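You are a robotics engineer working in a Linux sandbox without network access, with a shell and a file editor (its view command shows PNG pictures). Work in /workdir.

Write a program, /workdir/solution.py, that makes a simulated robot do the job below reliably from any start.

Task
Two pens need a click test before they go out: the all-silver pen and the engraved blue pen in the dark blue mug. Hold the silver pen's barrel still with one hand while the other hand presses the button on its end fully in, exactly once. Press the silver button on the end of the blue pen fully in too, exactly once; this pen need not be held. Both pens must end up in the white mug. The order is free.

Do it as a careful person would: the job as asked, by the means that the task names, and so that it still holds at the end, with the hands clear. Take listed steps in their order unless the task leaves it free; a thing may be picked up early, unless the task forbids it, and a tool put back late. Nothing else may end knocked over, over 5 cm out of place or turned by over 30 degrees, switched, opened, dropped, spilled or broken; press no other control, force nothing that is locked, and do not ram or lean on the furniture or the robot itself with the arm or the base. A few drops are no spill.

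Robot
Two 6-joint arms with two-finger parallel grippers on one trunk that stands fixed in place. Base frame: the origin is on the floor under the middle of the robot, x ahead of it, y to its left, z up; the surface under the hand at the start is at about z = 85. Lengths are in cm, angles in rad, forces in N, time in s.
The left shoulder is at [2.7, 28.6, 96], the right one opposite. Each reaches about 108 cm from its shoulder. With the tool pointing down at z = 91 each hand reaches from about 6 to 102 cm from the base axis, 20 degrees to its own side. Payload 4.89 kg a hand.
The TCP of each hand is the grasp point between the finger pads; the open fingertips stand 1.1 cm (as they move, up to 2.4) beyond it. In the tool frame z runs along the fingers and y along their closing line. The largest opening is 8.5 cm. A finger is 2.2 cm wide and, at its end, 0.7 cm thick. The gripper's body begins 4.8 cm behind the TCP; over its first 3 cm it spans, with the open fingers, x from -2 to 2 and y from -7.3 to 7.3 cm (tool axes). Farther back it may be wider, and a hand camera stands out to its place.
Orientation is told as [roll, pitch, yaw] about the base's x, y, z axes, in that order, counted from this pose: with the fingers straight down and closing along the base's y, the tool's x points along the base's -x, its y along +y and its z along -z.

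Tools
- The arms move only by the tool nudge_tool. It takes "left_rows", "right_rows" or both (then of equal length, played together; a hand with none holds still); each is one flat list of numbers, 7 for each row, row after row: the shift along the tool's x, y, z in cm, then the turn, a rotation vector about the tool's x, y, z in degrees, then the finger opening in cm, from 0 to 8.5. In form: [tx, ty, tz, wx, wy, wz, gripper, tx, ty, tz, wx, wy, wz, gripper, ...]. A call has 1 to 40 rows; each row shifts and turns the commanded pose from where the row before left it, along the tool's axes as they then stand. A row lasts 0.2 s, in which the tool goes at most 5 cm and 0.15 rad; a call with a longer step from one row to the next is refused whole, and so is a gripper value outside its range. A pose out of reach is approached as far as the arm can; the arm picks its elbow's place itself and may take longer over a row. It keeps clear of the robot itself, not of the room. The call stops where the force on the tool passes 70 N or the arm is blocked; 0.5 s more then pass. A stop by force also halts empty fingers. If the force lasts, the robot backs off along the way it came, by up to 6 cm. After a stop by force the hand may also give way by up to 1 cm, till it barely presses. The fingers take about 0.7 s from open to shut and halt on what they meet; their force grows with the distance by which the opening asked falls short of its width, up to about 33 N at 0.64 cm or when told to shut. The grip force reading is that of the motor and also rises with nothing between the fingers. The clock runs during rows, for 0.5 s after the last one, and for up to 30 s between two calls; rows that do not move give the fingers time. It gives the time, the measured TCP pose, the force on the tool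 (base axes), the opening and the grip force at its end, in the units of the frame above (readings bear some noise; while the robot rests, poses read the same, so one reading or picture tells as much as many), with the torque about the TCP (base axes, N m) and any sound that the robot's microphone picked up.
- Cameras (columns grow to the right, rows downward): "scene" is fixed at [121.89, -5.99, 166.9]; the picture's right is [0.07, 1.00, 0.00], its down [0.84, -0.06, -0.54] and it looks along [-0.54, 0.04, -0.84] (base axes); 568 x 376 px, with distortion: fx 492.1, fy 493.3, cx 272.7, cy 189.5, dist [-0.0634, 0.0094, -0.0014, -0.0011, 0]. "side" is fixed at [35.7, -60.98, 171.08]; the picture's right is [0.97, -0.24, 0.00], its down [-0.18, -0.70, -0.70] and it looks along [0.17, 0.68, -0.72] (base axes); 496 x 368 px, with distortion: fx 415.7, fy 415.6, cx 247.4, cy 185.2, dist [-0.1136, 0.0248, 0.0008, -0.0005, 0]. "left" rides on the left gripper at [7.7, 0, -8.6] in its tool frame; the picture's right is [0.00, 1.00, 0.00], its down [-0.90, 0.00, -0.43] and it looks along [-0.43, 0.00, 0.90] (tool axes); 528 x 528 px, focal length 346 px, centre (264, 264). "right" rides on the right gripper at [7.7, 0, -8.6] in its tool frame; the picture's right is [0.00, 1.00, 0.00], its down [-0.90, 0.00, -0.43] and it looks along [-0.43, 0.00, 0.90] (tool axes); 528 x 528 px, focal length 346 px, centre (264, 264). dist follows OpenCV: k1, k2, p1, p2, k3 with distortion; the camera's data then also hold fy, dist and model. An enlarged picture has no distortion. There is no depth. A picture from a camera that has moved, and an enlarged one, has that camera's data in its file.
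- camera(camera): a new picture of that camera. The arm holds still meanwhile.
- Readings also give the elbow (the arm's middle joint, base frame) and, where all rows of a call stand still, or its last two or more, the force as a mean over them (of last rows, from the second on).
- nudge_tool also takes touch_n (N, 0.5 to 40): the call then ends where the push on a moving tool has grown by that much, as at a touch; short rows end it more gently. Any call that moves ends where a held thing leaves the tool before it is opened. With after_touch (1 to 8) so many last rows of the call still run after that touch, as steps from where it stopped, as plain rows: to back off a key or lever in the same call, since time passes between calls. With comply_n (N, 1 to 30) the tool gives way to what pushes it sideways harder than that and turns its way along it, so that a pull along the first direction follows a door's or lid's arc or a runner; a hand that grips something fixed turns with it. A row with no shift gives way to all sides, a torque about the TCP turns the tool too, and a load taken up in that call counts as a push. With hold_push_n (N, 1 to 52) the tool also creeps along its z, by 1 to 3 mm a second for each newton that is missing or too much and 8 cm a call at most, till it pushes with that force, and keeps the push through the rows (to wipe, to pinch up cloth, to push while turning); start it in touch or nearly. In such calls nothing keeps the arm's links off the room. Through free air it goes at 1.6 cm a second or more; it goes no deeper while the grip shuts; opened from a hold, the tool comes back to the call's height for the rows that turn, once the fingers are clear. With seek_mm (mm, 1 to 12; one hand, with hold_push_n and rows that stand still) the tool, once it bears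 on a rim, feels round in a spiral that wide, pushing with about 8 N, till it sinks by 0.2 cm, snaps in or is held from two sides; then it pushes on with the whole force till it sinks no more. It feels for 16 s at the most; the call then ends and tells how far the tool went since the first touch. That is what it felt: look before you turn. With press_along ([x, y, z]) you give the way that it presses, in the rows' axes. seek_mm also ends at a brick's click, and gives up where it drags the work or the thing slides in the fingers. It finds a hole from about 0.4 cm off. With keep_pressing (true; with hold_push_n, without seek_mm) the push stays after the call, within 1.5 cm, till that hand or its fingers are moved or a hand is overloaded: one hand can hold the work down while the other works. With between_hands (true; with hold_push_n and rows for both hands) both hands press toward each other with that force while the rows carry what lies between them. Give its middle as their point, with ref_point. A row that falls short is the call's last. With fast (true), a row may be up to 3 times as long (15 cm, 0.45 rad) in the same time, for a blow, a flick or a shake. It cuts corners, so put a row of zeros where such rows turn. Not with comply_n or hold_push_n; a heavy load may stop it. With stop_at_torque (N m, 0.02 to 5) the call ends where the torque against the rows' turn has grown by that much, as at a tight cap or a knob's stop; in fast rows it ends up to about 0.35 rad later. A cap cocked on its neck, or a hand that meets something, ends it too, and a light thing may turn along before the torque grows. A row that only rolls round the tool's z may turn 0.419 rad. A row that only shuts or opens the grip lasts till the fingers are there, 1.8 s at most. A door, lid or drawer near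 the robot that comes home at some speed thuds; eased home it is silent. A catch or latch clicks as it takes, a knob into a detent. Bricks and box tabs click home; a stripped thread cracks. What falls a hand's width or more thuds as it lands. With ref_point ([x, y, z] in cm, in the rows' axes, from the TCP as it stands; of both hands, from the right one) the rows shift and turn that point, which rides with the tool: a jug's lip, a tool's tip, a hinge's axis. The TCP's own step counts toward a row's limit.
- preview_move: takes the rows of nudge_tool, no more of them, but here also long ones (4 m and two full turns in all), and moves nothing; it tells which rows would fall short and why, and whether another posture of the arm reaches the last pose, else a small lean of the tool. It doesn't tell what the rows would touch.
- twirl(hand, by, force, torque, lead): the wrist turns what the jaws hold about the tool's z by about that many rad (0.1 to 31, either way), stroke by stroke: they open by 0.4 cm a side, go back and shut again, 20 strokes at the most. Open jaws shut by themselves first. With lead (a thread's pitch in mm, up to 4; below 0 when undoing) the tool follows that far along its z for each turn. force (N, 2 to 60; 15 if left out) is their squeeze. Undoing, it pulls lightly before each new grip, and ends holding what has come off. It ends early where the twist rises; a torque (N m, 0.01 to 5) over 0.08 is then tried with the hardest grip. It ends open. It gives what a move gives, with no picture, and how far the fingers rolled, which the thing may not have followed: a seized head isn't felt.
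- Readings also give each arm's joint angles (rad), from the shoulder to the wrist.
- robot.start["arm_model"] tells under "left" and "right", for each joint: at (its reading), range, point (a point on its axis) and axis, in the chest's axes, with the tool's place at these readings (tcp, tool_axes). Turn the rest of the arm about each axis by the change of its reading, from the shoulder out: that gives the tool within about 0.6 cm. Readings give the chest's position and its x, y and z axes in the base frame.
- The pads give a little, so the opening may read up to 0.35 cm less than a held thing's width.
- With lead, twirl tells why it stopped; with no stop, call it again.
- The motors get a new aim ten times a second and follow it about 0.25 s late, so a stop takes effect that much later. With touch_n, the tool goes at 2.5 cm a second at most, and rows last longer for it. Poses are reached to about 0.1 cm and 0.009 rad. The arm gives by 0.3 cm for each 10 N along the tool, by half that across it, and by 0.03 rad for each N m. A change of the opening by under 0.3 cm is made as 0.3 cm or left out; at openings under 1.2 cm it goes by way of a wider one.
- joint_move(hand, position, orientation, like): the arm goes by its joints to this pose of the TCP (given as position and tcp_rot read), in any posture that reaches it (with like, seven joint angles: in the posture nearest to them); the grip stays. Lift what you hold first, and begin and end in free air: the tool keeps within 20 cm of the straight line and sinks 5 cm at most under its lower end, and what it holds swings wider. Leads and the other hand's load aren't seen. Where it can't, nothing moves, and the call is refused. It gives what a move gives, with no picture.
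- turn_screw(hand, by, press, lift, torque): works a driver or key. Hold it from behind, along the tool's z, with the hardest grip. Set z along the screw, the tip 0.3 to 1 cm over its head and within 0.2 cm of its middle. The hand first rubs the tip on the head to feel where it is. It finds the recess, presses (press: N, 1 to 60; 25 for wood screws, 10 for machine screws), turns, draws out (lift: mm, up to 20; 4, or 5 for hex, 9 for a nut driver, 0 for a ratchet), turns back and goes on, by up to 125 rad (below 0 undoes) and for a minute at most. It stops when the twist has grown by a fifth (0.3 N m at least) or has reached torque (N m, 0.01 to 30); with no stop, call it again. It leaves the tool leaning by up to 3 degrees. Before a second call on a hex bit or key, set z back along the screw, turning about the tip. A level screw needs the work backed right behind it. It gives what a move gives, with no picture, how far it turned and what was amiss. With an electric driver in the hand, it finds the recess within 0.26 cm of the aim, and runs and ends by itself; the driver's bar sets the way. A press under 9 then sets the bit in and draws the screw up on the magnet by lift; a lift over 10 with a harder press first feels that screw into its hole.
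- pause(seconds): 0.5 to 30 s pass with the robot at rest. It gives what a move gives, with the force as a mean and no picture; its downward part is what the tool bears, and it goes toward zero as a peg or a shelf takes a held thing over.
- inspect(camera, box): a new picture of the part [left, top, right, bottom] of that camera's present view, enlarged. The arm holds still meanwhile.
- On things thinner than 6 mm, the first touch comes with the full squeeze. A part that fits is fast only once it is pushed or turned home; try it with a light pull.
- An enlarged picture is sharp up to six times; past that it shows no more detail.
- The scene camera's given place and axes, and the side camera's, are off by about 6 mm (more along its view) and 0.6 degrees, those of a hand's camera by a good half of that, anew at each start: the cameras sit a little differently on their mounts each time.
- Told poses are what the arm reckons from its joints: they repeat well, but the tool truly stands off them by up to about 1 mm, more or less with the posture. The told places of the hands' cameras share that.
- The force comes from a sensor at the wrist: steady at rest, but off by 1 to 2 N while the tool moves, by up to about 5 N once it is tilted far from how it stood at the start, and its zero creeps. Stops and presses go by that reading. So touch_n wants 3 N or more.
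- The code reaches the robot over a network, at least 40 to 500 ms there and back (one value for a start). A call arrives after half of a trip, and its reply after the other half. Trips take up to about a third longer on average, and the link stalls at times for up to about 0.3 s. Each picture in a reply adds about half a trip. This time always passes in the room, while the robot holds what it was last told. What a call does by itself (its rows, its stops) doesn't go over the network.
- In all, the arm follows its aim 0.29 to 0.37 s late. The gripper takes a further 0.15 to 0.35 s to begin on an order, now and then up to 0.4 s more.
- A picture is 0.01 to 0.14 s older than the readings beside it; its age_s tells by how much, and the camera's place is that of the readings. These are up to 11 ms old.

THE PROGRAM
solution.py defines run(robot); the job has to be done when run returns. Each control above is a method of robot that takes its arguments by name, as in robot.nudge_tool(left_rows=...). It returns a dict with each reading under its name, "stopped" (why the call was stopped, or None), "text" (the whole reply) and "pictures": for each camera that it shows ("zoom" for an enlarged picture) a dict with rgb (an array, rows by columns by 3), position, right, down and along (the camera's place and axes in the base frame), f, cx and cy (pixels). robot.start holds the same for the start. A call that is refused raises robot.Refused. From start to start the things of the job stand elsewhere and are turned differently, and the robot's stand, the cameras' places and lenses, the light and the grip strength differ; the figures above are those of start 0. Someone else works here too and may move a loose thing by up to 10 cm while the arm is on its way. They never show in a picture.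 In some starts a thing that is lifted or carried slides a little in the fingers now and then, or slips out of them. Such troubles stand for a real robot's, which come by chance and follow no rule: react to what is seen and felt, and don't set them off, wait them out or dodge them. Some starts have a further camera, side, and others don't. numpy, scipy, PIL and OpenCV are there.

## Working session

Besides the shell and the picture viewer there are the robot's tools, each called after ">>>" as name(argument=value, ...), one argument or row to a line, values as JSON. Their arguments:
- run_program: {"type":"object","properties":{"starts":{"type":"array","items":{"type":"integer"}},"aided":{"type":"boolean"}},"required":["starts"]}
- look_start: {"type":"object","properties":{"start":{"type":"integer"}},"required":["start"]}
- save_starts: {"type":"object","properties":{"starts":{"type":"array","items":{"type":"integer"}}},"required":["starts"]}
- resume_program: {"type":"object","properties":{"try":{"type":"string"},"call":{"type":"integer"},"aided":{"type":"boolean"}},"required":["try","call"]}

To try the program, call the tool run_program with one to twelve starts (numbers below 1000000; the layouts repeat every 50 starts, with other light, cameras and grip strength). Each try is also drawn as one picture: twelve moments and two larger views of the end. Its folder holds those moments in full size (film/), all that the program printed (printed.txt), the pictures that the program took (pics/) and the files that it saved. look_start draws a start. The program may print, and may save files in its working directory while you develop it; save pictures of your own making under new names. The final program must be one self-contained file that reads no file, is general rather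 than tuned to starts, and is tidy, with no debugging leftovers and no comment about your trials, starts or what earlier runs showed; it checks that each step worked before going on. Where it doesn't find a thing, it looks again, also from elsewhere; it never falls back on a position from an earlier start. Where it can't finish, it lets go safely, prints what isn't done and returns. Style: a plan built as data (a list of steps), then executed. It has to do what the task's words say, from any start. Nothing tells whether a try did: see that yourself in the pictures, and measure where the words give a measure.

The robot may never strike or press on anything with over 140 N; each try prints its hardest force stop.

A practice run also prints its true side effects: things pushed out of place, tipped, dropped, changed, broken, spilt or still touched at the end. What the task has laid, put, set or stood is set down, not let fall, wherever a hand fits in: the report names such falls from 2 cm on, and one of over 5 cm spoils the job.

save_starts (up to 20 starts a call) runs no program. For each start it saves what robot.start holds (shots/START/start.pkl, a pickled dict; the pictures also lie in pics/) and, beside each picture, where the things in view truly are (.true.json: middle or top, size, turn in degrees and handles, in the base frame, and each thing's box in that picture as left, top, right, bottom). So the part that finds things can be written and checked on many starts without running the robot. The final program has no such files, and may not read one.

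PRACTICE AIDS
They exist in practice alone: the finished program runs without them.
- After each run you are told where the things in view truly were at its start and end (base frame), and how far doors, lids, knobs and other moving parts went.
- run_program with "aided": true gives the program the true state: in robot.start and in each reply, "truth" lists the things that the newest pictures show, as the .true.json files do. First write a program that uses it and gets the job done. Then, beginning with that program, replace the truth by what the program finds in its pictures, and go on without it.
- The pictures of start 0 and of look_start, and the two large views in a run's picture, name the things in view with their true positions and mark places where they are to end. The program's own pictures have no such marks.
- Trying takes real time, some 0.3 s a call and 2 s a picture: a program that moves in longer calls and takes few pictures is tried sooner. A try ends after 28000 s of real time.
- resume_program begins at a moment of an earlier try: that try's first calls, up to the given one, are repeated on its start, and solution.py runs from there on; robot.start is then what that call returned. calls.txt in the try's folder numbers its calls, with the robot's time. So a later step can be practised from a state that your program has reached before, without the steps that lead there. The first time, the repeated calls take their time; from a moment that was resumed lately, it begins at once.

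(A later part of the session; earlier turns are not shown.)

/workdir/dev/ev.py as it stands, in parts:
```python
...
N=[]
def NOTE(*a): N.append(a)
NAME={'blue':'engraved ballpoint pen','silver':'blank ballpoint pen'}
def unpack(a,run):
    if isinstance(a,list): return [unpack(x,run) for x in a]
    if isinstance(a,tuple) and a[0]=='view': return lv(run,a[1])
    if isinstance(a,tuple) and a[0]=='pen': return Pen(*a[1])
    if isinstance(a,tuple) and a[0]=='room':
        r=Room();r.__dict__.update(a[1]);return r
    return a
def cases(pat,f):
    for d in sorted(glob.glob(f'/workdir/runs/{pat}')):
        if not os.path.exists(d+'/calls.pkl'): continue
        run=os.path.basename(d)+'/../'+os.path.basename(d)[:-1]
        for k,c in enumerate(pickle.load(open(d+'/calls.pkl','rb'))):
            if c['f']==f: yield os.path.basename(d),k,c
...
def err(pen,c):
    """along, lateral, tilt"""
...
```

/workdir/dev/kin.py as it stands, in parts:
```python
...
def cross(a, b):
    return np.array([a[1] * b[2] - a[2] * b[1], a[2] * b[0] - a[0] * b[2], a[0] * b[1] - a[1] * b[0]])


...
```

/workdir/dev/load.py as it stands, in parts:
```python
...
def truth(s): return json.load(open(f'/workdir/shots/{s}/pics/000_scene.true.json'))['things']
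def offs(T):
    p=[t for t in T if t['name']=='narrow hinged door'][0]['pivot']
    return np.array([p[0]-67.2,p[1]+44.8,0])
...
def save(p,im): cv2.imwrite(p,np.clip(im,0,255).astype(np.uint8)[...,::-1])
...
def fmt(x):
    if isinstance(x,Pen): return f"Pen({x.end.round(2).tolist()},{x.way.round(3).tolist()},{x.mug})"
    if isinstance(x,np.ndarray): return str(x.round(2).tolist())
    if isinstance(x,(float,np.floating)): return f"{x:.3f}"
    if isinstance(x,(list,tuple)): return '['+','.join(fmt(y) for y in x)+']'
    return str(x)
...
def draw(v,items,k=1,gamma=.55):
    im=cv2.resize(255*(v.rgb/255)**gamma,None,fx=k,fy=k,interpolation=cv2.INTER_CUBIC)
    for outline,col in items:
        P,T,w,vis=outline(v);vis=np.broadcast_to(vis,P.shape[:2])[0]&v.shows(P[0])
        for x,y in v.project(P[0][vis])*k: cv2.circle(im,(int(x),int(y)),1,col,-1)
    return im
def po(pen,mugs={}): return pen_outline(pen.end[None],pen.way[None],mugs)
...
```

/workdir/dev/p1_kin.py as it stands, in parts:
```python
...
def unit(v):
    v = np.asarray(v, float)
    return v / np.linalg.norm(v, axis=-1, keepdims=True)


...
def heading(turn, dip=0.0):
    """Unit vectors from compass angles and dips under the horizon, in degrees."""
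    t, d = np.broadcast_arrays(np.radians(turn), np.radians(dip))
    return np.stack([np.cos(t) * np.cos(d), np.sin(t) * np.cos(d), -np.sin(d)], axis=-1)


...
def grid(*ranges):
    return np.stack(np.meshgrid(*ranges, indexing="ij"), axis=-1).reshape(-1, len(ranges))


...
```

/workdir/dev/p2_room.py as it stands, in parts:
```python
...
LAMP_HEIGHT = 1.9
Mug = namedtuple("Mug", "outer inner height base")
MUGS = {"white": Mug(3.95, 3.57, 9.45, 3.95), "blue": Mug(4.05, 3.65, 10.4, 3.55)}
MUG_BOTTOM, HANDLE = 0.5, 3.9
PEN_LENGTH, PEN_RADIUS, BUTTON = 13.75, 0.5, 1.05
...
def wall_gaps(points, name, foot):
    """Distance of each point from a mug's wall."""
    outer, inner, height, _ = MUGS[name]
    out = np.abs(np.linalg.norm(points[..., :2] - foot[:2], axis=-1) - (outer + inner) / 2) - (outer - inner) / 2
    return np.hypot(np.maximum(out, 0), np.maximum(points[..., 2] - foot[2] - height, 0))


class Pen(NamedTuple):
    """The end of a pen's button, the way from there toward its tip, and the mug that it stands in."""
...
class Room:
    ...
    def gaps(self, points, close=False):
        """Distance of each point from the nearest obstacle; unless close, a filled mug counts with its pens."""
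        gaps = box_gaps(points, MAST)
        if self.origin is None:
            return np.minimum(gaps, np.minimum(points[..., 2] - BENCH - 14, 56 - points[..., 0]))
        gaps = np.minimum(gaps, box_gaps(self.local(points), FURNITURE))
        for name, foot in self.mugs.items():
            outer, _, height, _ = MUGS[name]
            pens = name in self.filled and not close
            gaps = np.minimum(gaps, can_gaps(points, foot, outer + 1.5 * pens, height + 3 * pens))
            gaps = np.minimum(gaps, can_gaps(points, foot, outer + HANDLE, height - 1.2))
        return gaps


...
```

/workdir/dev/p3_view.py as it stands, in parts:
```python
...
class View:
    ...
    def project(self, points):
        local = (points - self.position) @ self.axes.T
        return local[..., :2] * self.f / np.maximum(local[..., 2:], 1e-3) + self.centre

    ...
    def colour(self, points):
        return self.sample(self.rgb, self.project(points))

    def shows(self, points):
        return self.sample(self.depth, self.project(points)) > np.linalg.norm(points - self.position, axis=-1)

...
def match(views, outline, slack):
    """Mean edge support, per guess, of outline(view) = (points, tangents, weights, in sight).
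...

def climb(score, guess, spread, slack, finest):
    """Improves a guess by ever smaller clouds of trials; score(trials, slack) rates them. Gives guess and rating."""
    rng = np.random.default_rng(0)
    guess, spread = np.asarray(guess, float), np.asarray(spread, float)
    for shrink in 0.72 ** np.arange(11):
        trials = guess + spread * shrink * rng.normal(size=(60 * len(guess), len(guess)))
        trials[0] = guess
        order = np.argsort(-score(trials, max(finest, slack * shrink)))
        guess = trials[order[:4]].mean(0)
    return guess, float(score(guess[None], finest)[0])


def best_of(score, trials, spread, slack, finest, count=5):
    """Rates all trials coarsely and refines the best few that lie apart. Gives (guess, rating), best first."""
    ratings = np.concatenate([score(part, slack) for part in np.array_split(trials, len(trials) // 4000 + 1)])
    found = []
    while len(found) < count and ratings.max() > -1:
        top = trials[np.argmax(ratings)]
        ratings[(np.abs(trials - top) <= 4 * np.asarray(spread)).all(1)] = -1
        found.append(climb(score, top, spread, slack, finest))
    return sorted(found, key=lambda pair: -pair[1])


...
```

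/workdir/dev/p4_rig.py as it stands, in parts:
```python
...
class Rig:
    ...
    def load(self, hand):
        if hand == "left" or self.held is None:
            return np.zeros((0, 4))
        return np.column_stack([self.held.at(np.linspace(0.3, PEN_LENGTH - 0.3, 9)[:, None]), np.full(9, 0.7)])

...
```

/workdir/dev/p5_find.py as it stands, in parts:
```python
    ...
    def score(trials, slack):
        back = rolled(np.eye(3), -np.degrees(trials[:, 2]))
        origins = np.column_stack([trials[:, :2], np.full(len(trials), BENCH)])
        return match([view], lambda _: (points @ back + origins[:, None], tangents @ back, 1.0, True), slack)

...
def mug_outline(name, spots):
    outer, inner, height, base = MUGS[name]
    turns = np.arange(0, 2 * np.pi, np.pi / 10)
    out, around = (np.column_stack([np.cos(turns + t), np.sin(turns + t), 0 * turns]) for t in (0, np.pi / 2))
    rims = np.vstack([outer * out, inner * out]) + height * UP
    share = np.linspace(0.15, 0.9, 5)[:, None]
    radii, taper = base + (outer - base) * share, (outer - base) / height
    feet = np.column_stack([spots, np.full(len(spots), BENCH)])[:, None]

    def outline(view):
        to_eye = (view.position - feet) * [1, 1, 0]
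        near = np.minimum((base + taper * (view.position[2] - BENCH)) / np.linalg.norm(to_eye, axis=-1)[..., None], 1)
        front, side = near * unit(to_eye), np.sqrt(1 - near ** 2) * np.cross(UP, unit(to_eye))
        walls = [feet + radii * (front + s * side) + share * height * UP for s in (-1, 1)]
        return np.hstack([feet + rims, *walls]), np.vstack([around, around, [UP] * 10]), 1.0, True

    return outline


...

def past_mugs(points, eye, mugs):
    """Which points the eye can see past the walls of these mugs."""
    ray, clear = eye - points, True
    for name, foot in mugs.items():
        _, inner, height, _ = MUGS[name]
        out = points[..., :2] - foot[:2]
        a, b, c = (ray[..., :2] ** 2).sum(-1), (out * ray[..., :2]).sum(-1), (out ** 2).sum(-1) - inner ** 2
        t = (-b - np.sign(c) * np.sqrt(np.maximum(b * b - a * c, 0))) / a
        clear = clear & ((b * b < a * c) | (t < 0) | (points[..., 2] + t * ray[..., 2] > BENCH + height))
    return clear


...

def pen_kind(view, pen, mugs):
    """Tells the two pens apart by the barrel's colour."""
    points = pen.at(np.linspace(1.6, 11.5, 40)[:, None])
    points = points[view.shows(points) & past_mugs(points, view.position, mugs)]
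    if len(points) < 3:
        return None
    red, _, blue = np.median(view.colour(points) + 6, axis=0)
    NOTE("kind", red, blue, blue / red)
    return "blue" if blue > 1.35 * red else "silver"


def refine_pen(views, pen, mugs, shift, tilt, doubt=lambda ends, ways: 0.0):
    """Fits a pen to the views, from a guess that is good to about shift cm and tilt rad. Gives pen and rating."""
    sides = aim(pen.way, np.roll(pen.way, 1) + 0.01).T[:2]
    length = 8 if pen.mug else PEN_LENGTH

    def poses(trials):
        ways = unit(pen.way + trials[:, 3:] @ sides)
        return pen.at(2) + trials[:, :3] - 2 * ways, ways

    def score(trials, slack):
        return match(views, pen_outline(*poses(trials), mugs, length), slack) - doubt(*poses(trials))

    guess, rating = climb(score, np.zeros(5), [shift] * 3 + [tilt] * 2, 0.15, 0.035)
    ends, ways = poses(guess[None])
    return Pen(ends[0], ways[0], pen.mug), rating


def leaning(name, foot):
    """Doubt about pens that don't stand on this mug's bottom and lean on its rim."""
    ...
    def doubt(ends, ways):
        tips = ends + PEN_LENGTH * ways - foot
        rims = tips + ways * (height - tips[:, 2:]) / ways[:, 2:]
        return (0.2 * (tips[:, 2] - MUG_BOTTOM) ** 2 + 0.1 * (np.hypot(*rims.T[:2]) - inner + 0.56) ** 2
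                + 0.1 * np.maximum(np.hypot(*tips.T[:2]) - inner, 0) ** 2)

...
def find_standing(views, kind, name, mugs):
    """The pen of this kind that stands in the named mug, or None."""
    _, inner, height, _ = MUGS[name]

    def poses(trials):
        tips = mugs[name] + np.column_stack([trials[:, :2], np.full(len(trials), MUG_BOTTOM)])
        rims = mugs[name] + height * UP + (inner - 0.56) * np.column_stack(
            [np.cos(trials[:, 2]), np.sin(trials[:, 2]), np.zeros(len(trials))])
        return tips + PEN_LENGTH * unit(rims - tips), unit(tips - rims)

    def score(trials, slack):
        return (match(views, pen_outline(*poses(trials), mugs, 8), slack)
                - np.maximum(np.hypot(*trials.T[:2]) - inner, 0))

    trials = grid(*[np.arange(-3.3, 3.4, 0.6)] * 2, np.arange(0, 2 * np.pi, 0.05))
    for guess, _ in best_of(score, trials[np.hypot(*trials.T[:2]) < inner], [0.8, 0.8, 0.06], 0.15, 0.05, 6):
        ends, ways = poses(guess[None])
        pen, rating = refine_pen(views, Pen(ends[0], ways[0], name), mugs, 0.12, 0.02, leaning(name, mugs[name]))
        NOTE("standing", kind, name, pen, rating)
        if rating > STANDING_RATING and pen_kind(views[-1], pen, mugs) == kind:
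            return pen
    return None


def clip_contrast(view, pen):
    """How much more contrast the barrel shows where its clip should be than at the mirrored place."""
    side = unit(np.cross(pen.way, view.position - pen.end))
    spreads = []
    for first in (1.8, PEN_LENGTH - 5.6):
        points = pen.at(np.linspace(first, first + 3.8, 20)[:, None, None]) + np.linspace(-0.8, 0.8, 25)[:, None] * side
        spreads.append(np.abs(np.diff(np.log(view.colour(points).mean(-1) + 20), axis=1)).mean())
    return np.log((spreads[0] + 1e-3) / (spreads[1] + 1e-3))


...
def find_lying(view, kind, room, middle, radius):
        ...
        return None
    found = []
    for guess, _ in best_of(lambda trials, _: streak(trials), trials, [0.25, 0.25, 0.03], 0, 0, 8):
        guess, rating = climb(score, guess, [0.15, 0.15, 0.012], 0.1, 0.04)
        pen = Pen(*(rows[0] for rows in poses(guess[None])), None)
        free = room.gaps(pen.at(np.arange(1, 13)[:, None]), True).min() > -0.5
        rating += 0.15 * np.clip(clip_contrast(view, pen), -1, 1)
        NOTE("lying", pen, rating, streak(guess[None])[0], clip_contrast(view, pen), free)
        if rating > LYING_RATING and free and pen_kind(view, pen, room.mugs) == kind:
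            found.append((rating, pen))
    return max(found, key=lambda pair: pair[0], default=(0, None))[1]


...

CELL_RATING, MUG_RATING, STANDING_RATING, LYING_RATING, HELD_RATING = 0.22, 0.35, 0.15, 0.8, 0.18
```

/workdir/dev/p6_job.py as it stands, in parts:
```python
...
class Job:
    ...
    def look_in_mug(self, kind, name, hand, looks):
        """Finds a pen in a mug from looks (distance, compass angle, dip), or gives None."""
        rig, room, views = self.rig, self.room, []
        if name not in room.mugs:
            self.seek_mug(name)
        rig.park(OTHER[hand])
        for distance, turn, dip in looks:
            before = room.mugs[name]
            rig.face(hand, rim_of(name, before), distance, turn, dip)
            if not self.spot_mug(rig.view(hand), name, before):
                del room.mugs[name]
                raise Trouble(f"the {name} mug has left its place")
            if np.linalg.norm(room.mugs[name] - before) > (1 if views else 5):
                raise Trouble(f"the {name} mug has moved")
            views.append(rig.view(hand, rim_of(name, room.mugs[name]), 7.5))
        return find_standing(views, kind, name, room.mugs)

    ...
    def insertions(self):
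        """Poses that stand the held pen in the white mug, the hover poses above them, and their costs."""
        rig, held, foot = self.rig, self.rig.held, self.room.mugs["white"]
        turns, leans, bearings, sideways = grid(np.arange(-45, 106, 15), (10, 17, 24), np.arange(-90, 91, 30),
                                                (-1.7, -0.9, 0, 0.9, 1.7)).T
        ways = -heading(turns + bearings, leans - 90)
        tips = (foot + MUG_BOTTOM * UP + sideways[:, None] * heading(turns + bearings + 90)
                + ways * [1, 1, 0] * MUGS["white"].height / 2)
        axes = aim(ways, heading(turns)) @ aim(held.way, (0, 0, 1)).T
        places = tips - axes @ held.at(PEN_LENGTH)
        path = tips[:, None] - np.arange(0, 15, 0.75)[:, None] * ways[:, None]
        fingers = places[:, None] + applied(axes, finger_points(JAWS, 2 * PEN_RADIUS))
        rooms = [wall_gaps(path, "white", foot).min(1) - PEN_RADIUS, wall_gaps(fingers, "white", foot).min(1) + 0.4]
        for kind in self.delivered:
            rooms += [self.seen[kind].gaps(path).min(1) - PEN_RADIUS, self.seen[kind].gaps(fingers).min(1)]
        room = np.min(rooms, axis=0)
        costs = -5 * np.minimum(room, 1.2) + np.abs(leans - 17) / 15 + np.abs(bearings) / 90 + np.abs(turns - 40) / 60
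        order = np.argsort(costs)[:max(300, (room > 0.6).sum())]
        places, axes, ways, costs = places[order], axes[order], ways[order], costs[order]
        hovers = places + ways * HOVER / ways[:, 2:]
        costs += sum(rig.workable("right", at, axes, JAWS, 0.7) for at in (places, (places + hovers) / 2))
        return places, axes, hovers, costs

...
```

View /workdir/v/f.png

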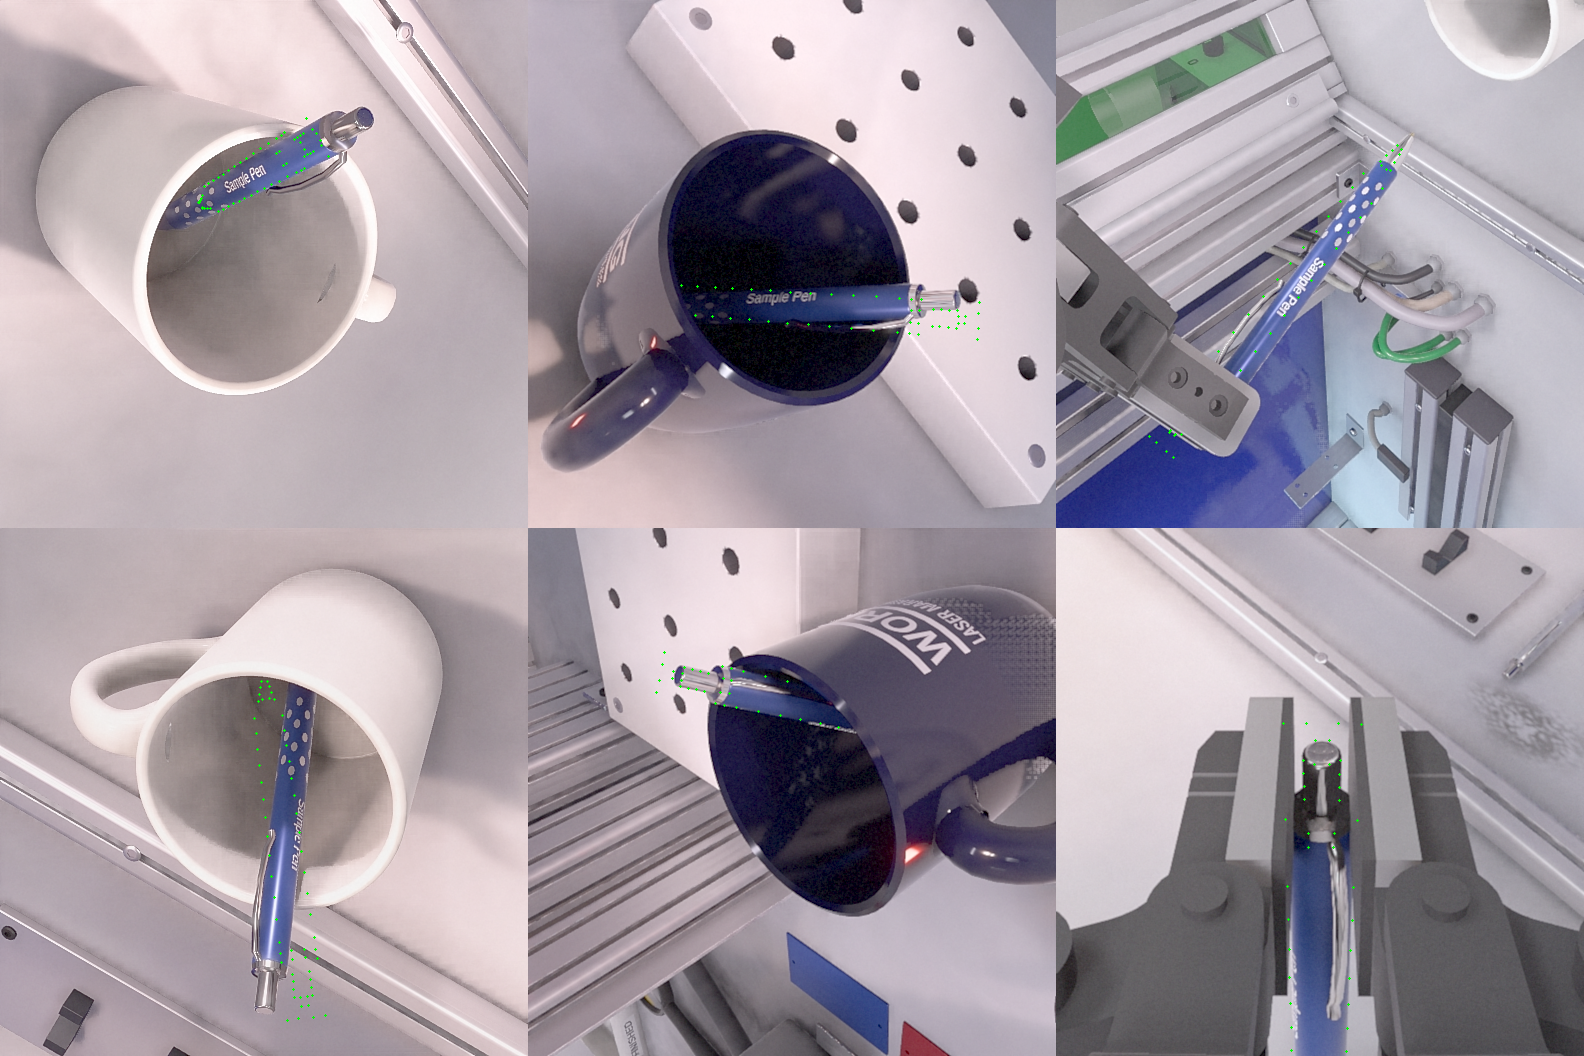

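```bash
cd /workdir/dev; cat >> ev.py <<'E'
def truepen(c,near,mug=None):
    P=[t for t in c['truth'] if t['name']==NAME[c['kind']]];B=[t for t in c['truth'] if t['name']=='pen button']
    if not P: return None
    ce=min((np.array(t['centre']) for t in P),key=lambda x:np.linalg.norm(x-near))
    B=[t for t in B if np.linalg.norm(t['centre']+6.85*unit(t['axis'])-ce)<.6]
    if not B: return None
    w=unit(B[0]['axis']);return Pen(np.array(B[0]['centre'])-.55*w,w,mug)
E
cat > t3.py <<'E'
exec(open('ev.py').read())
for run,k,c in cases('011*','find_standing'):
    views,kind,name,mugs=unpack(c['a'],run)
    tp=truepen(c,mugs[name]+6*UP,name)
    p,r=refine_pen(views,tp,mugs,.08,.01)
    tip=tp.at(PEN_LENGTH)-mugs[name];rim=tip+tp.way*(MUGS[name].height-tip[2])/tp.way[2]
    print(run,k,name,fmt(err(p,c)),fmt(r),'doubt',fmt(leaning(name,mugs[name])(p.end[None],p.way[None])),'tip r,z',fmt([np.hypot(*tip[:2]),tip[2]]),'rim r',fmt(np.hypot(*rim[:2])))
for run,k,c in cases('011*','find_held'):
    views,pen,pinch,closing,mugs=unpack(c['a'],run)
    tp=truepen(c,pen.at(7))
    p,r=refine_pen(views,tp,mugs,.08,.01)
    print(run,k,fmt(err(p,c)),fmt(r),'guess err',fmt(err(pen,c)))
E
python t3.py
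```

```text
011_start1 0 blue [0.12, 0.19, 1.19] 0.383 doubt [0.01] tip r,z [2.528,0.521] rim r 3.095
011_start1 1 blue [0.08, 0.25, 0.86] 0.398 doubt [0.0] tip r,z [2.905,0.582] rim r 2.995
011_start1 3 white [0.06, 0.04, 0.99] 0.511 doubt [0.03] tip r,z [3.020,0.779] rim r 3.064
011_start10 0 blue [0.03, 0.09, 0.39] 0.447 doubt [0.0] tip r,z [2.480,0.521] rim r 3.132
011_start10 1 blue [-0.03, 0.01, 0.68] 0.521 doubt [0.0] tip r,z [2.665,0.533] rim r 3.168
011_start10 3 white [-0.16, 0.16, 0.67] 0.372 doubt [0.05] tip r,z [1.239,0.732] rim r 3.106
011_start11 0 blue [-0.0, 0.08, 0.68] 0.438 doubt [0.0] tip r,z [2.583,0.521] rim r 3.030
011_start11 1 blue [0.12, 0.13, 0.91] 0.478 doubt [0.0] tip r,z [2.787,0.533] rim r 3.049
011_start11 3 white [-0.11, 0.1, 1.11] 0.408 doubt [0.06] tip r,z [3.408,0.780] rim r 2.680
011_start12 0 blue [0.09, 0.16, 0.92] 0.435 doubt [0.0] tip r,z [2.590,0.521] rim r 3.023
011_start12 1 blue [0.08, 0.1, 0.59] 0.446 doubt [0.0] tip r,z [2.880,0.582] rim r 3.018
011_start12 3 white [0.03, 0.27, 0.23] 0.385 doubt [0.01] tip r,z [1.418,0.757] rim r 3.008
011_start3 0 blue [-0.22, 0.34, 0.5] 0.438 doubt [0.02] tip r,z [2.290,0.521] rim r 3.354
011_start3 1 blue [-0.13, 0.19, 0.33] 0.465 doubt [0.01] tip r,z [2.555,0.553] rim r 3.310
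011_start3 3 white [-0.17, 0.08, 0.75] 0.345 doubt [0.04] tip r,z [1.216,0.697] rim r 3.316
011_start9 0 blue [-0.14, 0.09, 0.61] 0.424 doubt [0.0] tip r,z [2.535,0.521] rim r 3.090
011_start9 1 blue [-0.12, 0.11, 0.47] 0.427 doubt [0.0] tip r,z [2.705,0.553] rim r 3.154
011_start9 3 white [-0.04, 0.14, 2.05] 0.354 doubt [0.01] tip r,z [3.174,0.811] rim r 2.925
011_start1 2 [0.12, 0.1, 0.77] 0.312 guess err [0.15, 0.4, 0.2]
011_start10 2 [-0.08, 0.14, 0.59] 0.303 guess err [0.0, 0.19, 1.92]
011_start11 2 [0.1, 0.06, 1.0] 0.282 guess err [0.15, 0.4, 1.25]
011_start12 2 [0.08, 0.08, 0.54] 0.385 guess err [0.07, 0.26, 0.78]
011_start3 2 [-0.21, 0.22, 0.9] 0.322 guess err [-0.25, 0.13, 1.12]
011_start9 2 [-0.05, 0.21, 0.22] 0.278 guess err [-0.06, 0.02, 0.63]
```

```bash
cd /workdir/dev; python - <<'E'
s=open('p3_view.py').read()
a=s.index('def climb');b=s.index('def best_of')
s=s[:a]+'''def climb(score, guess, spread, slack, finest):
    """Improves a guess by clouds of trials that shrink onto the best; score(trials, slack) rates them.

    Gives the guess and its rating."""
    rng = np.random.default_rng(0)
    guess, cloud = np.asarray(guess, float), np.diag(np.square(spread))
    for shrink in 0.85 ** np.arange(ROUNDS):
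        trials = guess + rng.normal(size=(70 * len(guess), len(guess))) @ np.linalg.cholesky(cloud).T
        trials[0] = guess
        best = trials[np.argsort(-score(trials, max(finest, slack * shrink)))[:4 * len(guess)]]
        cloud = KEEP * cloud + (1 - KEEP) * (best - guess).T @ (best - guess) / len(best)
        guess = best[:5].mean(0)
    return guess, float(score(guess[None], finest)[0])


ROUNDS, KEEP = 16, 0.4


'''+s[b:]
open('p3_view.py','w').write(s)
s=open('p5_find.py').read()
s=s.replace("guess, rating = climb(score, np.zeros(5), [shift] * 3 + [tilt] * 2, 0.15, 0.035)","guess, rating = climb(score, np.zeros(5), [shift] * 3 + [tilt] * 2, SLACK, 0.035)")
a=s.index('    trials = grid(*[np.arange(-3.3');b=s.index('def clip_contrast')
s=s[:a]+'''    trials = grid(*[np.arange(-3.3, 3.4, 0.6)] * 2, np.arange(0, 2 * np.pi, 0.05), (-0.35, 0, 0.35))
    fits = []
    for guess, _ in best_of(score, trials[np.hypot(*trials.T[:2]) < inner], [0.5, 0.5, 0.05, 0.15], 0.17, 0.1, 7):
        ends, ways = poses(guess[None])
        pen, rating = refine_pen(views, Pen(ends[0], ways[0], name), mugs, SHIFT, TILT, leaning(name, mugs[name]))
        NOTE("standing", kind, name, pen, rating)
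        if rating > STANDING_RATING and pen_kind(views[-1], pen, mugs) == kind:
            fits.append((rating, pen))
    return max(fits, key=lambda pair: pair[0], default=(0, None))[1]


SLACK, SHIFT, TILT = 0.15, 0.2, 0.04


'''+s[b:]
s=s.replace("rims = mugs[name] + height * UP + (inner - 0.56) * np.column_stack(","rims = mugs[name] + height * UP + (inner - 0.56 + trials[:, 3:]) * np.column_stack(")
s=s.replace("- np.maximum(np.hypot(*trials.T[:2]) - inner, 0))","- np.maximum(np.hypot(*trials.T[:2]) - inner, 0) - 0.1 * trials[:, 3] ** 2)")
s=s.replace("MUG_BOTTOM)])\n        rims","MUGS[name].bottom)])\n        rims").replace("tips[:, 2] - MUG_BOTTOM","tips[:, 2] - MUGS[name].bottom")
s=s.replace("outer, inner, height, base = MUGS[name]","outer, inner, height, base, _ = MUGS[name]").replace("_, inner, height, _ = MUGS[name]","inner, height = MUGS[name][1:3]")
open('p5_find.py','w').write(s)
s=open('p2_room.py').read()
s=s.replace('"outer inner height base"','"outer inner height base bottom"').replace("Mug(3.95, 3.57, 9.45, 3.95)","Mug(3.95, 3.57, 9.45, 3.95, 0.75)").replace("Mug(4.05, 3.65, 10.4, 3.55)","Mug(4.05, 3.65, 10.4, 3.55, 0.55)").replace("MUG_BOTTOM, HANDLE = 0.5, 3.9","HANDLE = 3.9")
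s=s.replace("outer, inner, height, _ = MUGS[name]","outer, inner, height = MUGS[name][:3]").replace("outer, _, height, _ = MUGS[name]","outer, _, height = MUGS[name][:3]")
open('p2_room.py','w').write(s)
s=open('p6_job.py').read()
s=s.replace("MUG_BOTTOM * UP",'MUGS["white"].bottom * UP')
open('p6_job.py','w').write(s)
E
grep -n MUG_BOTTOM p*.py; cat > t4.py <<'E'
exec(open('ev.py').read())
from multiprocessing import Pool
f=sys.argv[1]
for a in sys.argv[3:]: exec(a)
def one(a):
    run,k,c=a
    N.clear();t=time.time();pen=globals()[f](*unpack(c['a'],run));t=time.time()-t
    e=err(pen,c) if c['truth'] else None
    if f=='find_standing': rs=sorted([n[-1] for n in N if n[0]=='standing'])[::-1]
    else: rs=N[-1][-1]
    return e,f"{run} {k} {c['a'][1:3] if f=='find_standing' else ''} {fmt(e) if pen else 'NONE'} {fmt(rs)} {t:.1f}s"
with Pool(2) as p: R=p.map(one,list(cases(sys.argv[2],f)))
for e,l in R: print(l)
E=np.array([e for e,_ in R if e is not None]);print('mean',fmt(np.nanmean(E,0)),'rms',fmt(np.sqrt(np.nanmean(E**2,0))),'max',fmt(np.nanmax(np.abs(E),0)))
E
python t4.py find_standing '011*'; python t4.py find_held '011*'
```

```text
011_start1 0 ['blue', 'blue'] [0.12, 0.19, 0.94] [0.371,0.288,0.235,0.203,0.199,0.133,0.112] 3.4s
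011_start1 1 ['blue', 'blue'] [0.08, 0.24, 0.92] [0.395,0.395,0.298,0.297,0.209,0.185,0.133] 3.4s
011_start1 3 ['blue', 'white'] [0.06, 0.04, 1.4] [0.509,0.509,0.259,0.164,0.158,0.137,0.101] 3.4s
011_start10 0 ['blue', 'blue'] [0.02, 0.08, 1.04] [0.459,0.459,0.458,0.458,0.273,0.238,0.216] 3.3s
011_start10 1 ['blue', 'blue'] [-0.03, 0.01, 0.65] [0.519,0.519,0.310,0.237,0.206,0.206,0.138] 3.3s
011_start10 3 ['blue', 'white'] [0.01, 0.15, 1.61] [0.383,0.363,0.362,0.207,0.142,0.142,0.127] 3.2s
011_start11 0 ['blue', 'blue'] [0.0, 0.09, 0.68] [0.438,0.438,0.315,0.315,0.154,0.126,0.125] 3.3s
011_start11 1 ['blue', 'blue'] [0.12, 0.13, 0.95] [0.477,0.477,0.476,0.336,0.336,0.152,0.131] 3.2s
011_start11 3 ['blue', 'white'] [-0.14, 0.15, 1.64] [0.383,0.382,0.382,0.247,0.224,0.131,0.128] 3.2s
011_start12 0 ['blue', 'blue'] [0.09, 0.16, 0.93] [0.434,0.361,0.302,0.302,0.302,0.302,0.119] 3.4s
011_start12 1 ['blue', 'blue'] [0.08, 0.1, 0.68] [0.447,0.446,0.445,0.304,0.303,0.204,0.204] 3.4s
011_start12 3 ['blue', 'white'] [0.25, 0.27, 0.33] [0.432,0.432,0.431,0.269,0.153,0.145,0.127] 3.5s
011_start3 0 ['blue', 'blue'] [-0.24, 0.35, 1.65] [0.439,0.439,0.252,0.229,0.228,0.227,0.199] 3.4s
011_start3 1 ['blue', 'blue'] [-0.13, 0.2, 0.85] [0.461,0.461,0.461,0.270,0.204,0.113,0.077] 3.3s
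011_start3 3 ['blue', 'white'] [0.19, 1.25, 14.11] [0.336,0.304,0.304,0.303,0.194,0.193,0.166] 3.3s
011_start9 0 ['blue', 'blue'] [-0.16, 0.1, 0.99] [0.420,0.420,0.313,0.264,0.196,0.169,0.119] 3.3s
011_start9 1 ['blue', 'blue'] [-0.12, 0.11, 1.03] [0.427,0.427,0.425,0.302,0.199,0.115,0.109] 3.3s
011_start9 3 ['blue', 'white'] [-0.03, 0.14, 2.11] [0.352,0.352,0.179,0.178,0.120,0.107,0.105] 3.3s
mean [0.01, 0.21, 1.81] rms [0.13, 0.34, 3.51] max [0.25, 1.25, 14.11]
011_start1 2  [0.12, 0.1, 0.76] [0.308,0.230,0.226] 1.4s
011_start10 2  [-0.08, 0.13, 0.32] [0.295,0.241,0.240] 1.5s
011_start11 2  [0.14, 0.07, 2.79] [0.294,0.251,0.180] 1.5s
011_start12 2  [0.08, 0.08, 0.54] [0.383,0.273,0.278] 1.5s
011_start3 2  [-0.22, 0.23, 0.92] [0.327,0.240,0.192] 1.5s
011_start9 2  [-0.2, 0.36, 1.07] [0.296,0.190,0.184] 1.5s
mean [-0.03, 0.16, 1.06] rms [0.15, 0.19, 1.34] max [0.22, 0.36, 2.79]
```

```bash
cd /workdir/dev; cat > t3.py <<'E'
exec(open('ev.py').read())
ims=[]
run,k,f='011_start3',3,'find_standing'
c=pickle.load(open(f'/workdir/runs/{run}/calls.pkl','rb'))[k];a=unpack(c['a'],run)
N.clear();p=globals()[f](*a);print(run,fmt(p),fmt(err(p,c)),a[-1]);print([ (t['name'],t['centre'],t.get('axis')) for t in c['truth'] if 'pen' in t['name'] or 'mug' in t['name']])
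for n in N: print(fmt(n))
tp=truepen(c,p.at(7),'white')
ims=[cv2.resize(draw(v,[(po(p,a[-1]),(0,255,0)),(po(tp,a[-1]),(255,0,0)),(mug_outline('white',a[-1]['white'][None,:2]),(0,0,255))],2),(750,750),interpolation=cv2.INTER_AREA) for v in a[0]]
save('/workdir/v/f.png',np.hstack(ims))
E
python t3.py
```

```text
011_start3 Pen([64.9, -7.82, 98.07],[-0.084, -0.426, -0.901],white) [0.19, 1.25, 14.11] {'white': array([ 62.16950498, -11.49146304,  85.        ]), 'blue': array([100.02790326,  -4.69158159,  85.        ])}
[('blank ballpoint pen', [88.7, -23.1, 85.7], None), ('pen button', [81.8, -23.1, 85.5], [1.0, 0.0, 0.0]), ('mug', [63.0, -13.1, 89.7], None), ('pen button', [66.0, -8.6, 97.6], [-0.3, -0.31, -0.9]), ('engraved ballpoint pen', [63.8, -11.0, 91.6], None), ('blank ballpoint pen', [88.7, -23.1, 85.7], None), ('pen button', [81.8, -23.1, 85.5], [1.0, 0.0, 0.0]), ('mug', [63.0, -13.1, 89.7], None), ('pen button', [66.0, -8.6, 97.6], [-0.3, -0.31, -0.9]), ('engraved ballpoint pen', [63.8, -11.0, 91.6], None)]
[standing,blue,white,Pen([66.21, -8.45, 98.28],[-0.31, -0.303, -0.901],white),0.336]
[kind,68.173,89.750,1.317]
[standing,blue,white,Pen([66.53, -8.96, 97.58],[-0.486, -0.194, -0.852],white),0.304]
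[kind,76.988,86.750,1.127]
[standing,blue,white,Pen([66.53, -8.96, 97.58],[-0.485, -0.194, -0.852],white),0.304]
[kind,76.971,86.883,1.129]
[standing,blue,white,Pen([66.53, -8.96, 97.58],[-0.486, -0.194, -0.852],white),0.303]
[kind,76.988,86.625,1.125]
[standing,blue,white,Pen([64.9, -7.82, 98.07],[-0.084, -0.426, -0.901],white),0.194]
[kind,53.014,77.325,1.459]
[standing,blue,white,Pen([64.91, -7.83, 98.06],[-0.085, -0.425, -0.901],white),0.193]
[kind,53.419,77.166,1.445]
[standing,blue,white,Pen([57.56, -10.39, 97.97],[0.444, -0.033, -0.895],white),0.166]
[kind,122.248,94.554,0.773]
```

View /workdir/v/f.png

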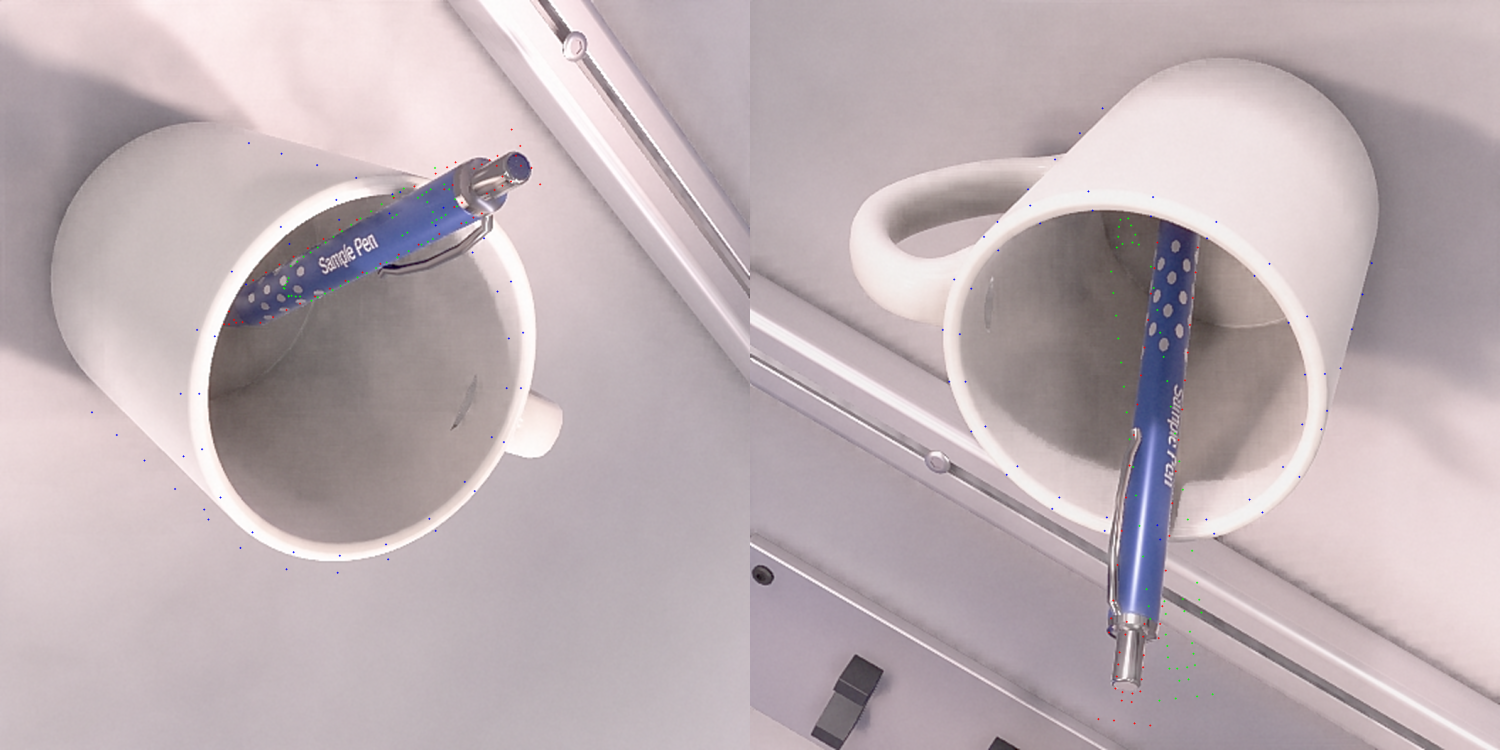

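```bash
cd /workdir/dev; python - <<'E'
s=open('p5_find.py').read()
a=s.index('def pen_kind');b=s.index('def refine_pen')
s=s[:a]+'''def pen_kind(views, pen, mugs):
    """Tells the two pens apart by the barrel's colour."""
    colours = []
    for view in views:
        side = unit(np.cross(pen.way, view.position - pen.end))
        along, across = grid(np.linspace(1.6, 11.5, 30), (-0.3, -0.15, 0, 0.15, 0.3)).T[..., None]
        points = pen.at(along) + across * side
        colours += list(view.colour(points)[view.shows(points) & past_mugs(points, view.position, mugs)] + 6)
    if len(colours) < 15:
        return None
    red, _, blue = np.transpose(colours)
    NOTE("kind", np.percentile(blue / red, 60))
    return "blue" if np.percentile(blue / red, 60) > 1.45 else "silver"


'''+s[b:]
s=s.replace("pen_kind(views[-1], pen, mugs)","pen_kind(views, pen, mugs)").replace("pen_kind(view, pen, room.mugs)","pen_kind([view], pen, room.mugs)")
s=s.replace('''def past_mugs''','''def refine_mug(views, name, foot):
    spots = foot[:2] + grid(*[np.arange(-0.9, 1, 0.1)] * 2)
    spot, rating = best_of(lambda trials, slack: match(views, mug_outline(name, trials), slack),
                           spots, [0.06, 0.06], 0.07, 0.05, 3)[0]
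    NOTE("refined mug", spot - foot[:2], rating)
    return np.array([*spot, BENCH])


def past_mugs''')
open('p5_find.py','w').write(s)
s=open('p6_job.py').read()
s=s.replace('''        return find_standing(views, kind, name, room.mugs)''','''        room.mugs[name] = refine_mug(views, name, room.mugs[name])
        return find_standing(views, kind, name, room.mugs)''')
open('p6_job.py','w').write(s)
E
cat > t3.py <<'E'
exec(open('ev.py').read())
for run,k,c in cases('011*','find_standing'):
    views,kind,name,mugs=unpack(c['a'],run);s=int(run.split('start')[1])
    N.clear();f=refine_mug(views,name,mugs[name]);tp=truepen(c,f+6*UP,name);pen_kind(views,tp,mugs)
    print(run,k,name,fmt(N),fmt(f-offs(truth(s))) if name=='blue' else '')
E
python t3.py
```

```text
011_start1 0 blue [[refined mug,[0.24, 0.26],0.386],[kind,2.772]] [95.07, 5.05, 85.0]
011_start1 1 blue [[refined mug,[0.2, 0.26],0.371],[kind,2.836]] [95.04, 5.1, 85.0]
011_start1 3 white [[refined mug,[0.04, -0.04],0.378],[kind,3.074]] 
011_start10 0 blue [[refined mug,[-0.05, 0.02],0.405],[kind,2.931]] [94.99, 4.99, 85.0]
011_start10 1 blue [[refined mug,[-0.14, -0.14],0.341],[kind,2.845]] [94.93, 4.97, 85.0]
011_start10 3 white [[refined mug,[0.02, -0.1],0.412],[kind,2.503]] 
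011_start11 0 blue [[refined mug,[-0.07, 0.19],0.376],[kind,2.447]] [94.87, 5.08, 85.0]
011_start11 1 blue [[refined mug,[-0.03, 0.31],0.357],[kind,2.456]] [94.83, 5.15, 85.0]
011_start11 3 white [[refined mug,[-0.17, -0.08],0.323],[kind,2.357]] 
011_start12 0 blue [[refined mug,[0.02, 0.32],0.319],[kind,2.558]] [94.96, 5.1, 85.0]
011_start12 1 blue [[refined mug,[0.08, 0.22],0.367],[kind,2.628]] [95.03, 5.1, 85.0]
011_start12 3 white [[refined mug,[-0.03, -0.01],0.368],[kind,2.516]] 
011_start3 0 blue [[refined mug,[-0.1, -0.34],0.249],[kind,2.916]] [95.02, 5.04, 85.0]
011_start3 1 blue [[refined mug,[-0.09, -0.2],0.343],[kind,2.976]] [94.94, 5.11, 85.0]
011_start3 3 white [[refined mug,[-0.02, -0.01],0.343],[kind,2.347]] 
011_start9 0 blue [[refined mug,[0.24, 0.02],0.356],[kind,2.893]] [95.06, 4.9, 85.0]
011_start9 1 blue [[refined mug,[0.11, -0.08],0.371],[kind,2.886]] [94.93, 4.93, 85.0]
011_start9 3 white [[refined mug,[-0.08, -0.0],0.452],[kind,2.413]] 
```

```bash
cd /workdir/dev; cat > t3.py <<'E'
exec(open('ev.py').read())
ims=[]
for run,k in(('011_start3',3),('011_start11',3),('011_start3',0)):
    c=pickle.load(open(f'/workdir/runs/{run}/calls.pkl','rb'))[k];views,kind,name,mugs=unpack(c['a'],run)
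    f=refine_mug(views,name,mugs[name]);tp=truepen(c,f+6*UP,name)
    print([fmt(refine_mug([v],name,mugs[name])) for v in views],fmt(f))
    row=[]
    for v in views:
        im=draw(v,[],1)
        for r in MUGS[name][:2]:
            P=v.project(f+MUGS[name].height*UP+r*heading(np.arange(0,361,5)));cv2.polylines(im,[(P*16).astype(np.int32)],False,(0,255,0),1,cv2.LINE_AA,4)
        for x,y in v.project(tp.at(np.array([0,1.05,3,6,9.])[:,None])): cv2.circle(im,(int(x),int(y)),2,(255,0,0),-1)
        row.append(im)
    ims.append(np.vstack(row))
save('/workdir/v/f.png',np.hstack(ims))
E
python t3.py
```

```text
['[62.49, -11.53, 85.0]', '[62.16, -11.5, 85.0]'] [62.15, -11.5, 85.0]
['[42.11, -18.68, 85.0]', '[42.21, -18.51, 85.0]'] [42.14, -18.58, 85.0]
['[100.02, -4.98, 85.0]', '[99.98, -4.76, 85.0]'] [100.02, -4.96, 85.0]
```

View /workdir/v/f.png

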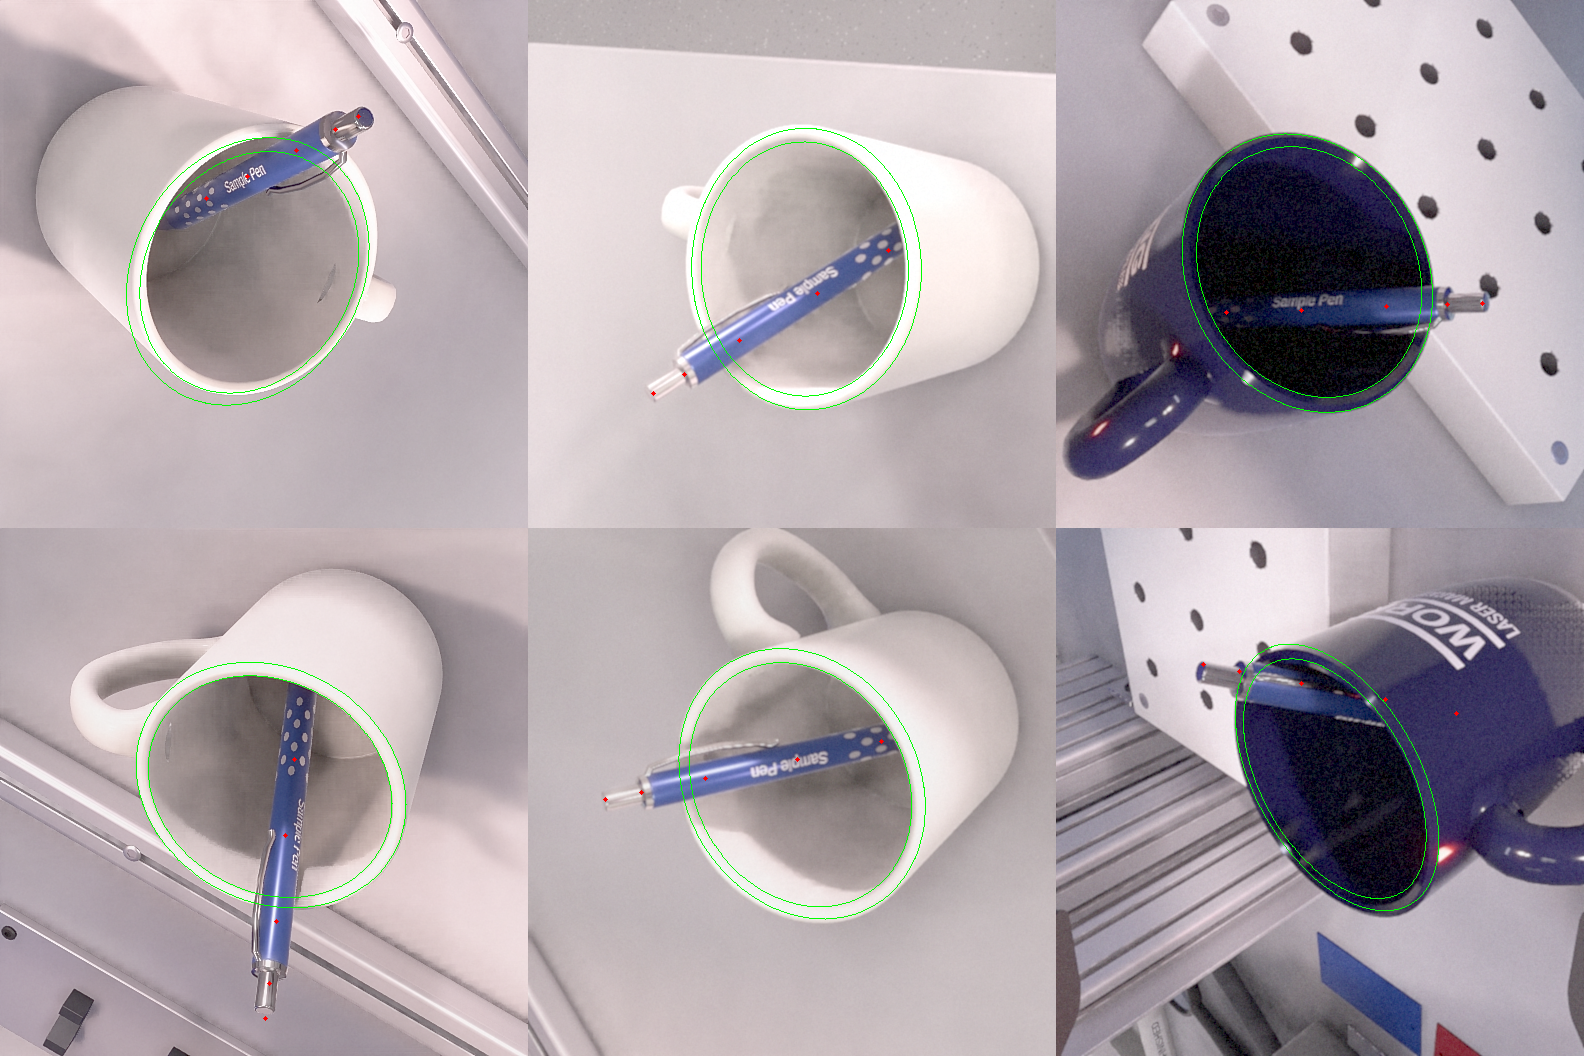

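```bash
cd /workdir/dev; sed -i 's/= 0.22, 0.35, 0.15, 0.8, 0.18/= 0.22, 0.35, 0.22, 0.8, 0.2/' p5_find.py; tail -1 p5_find.py
```

```text
(no output)
```

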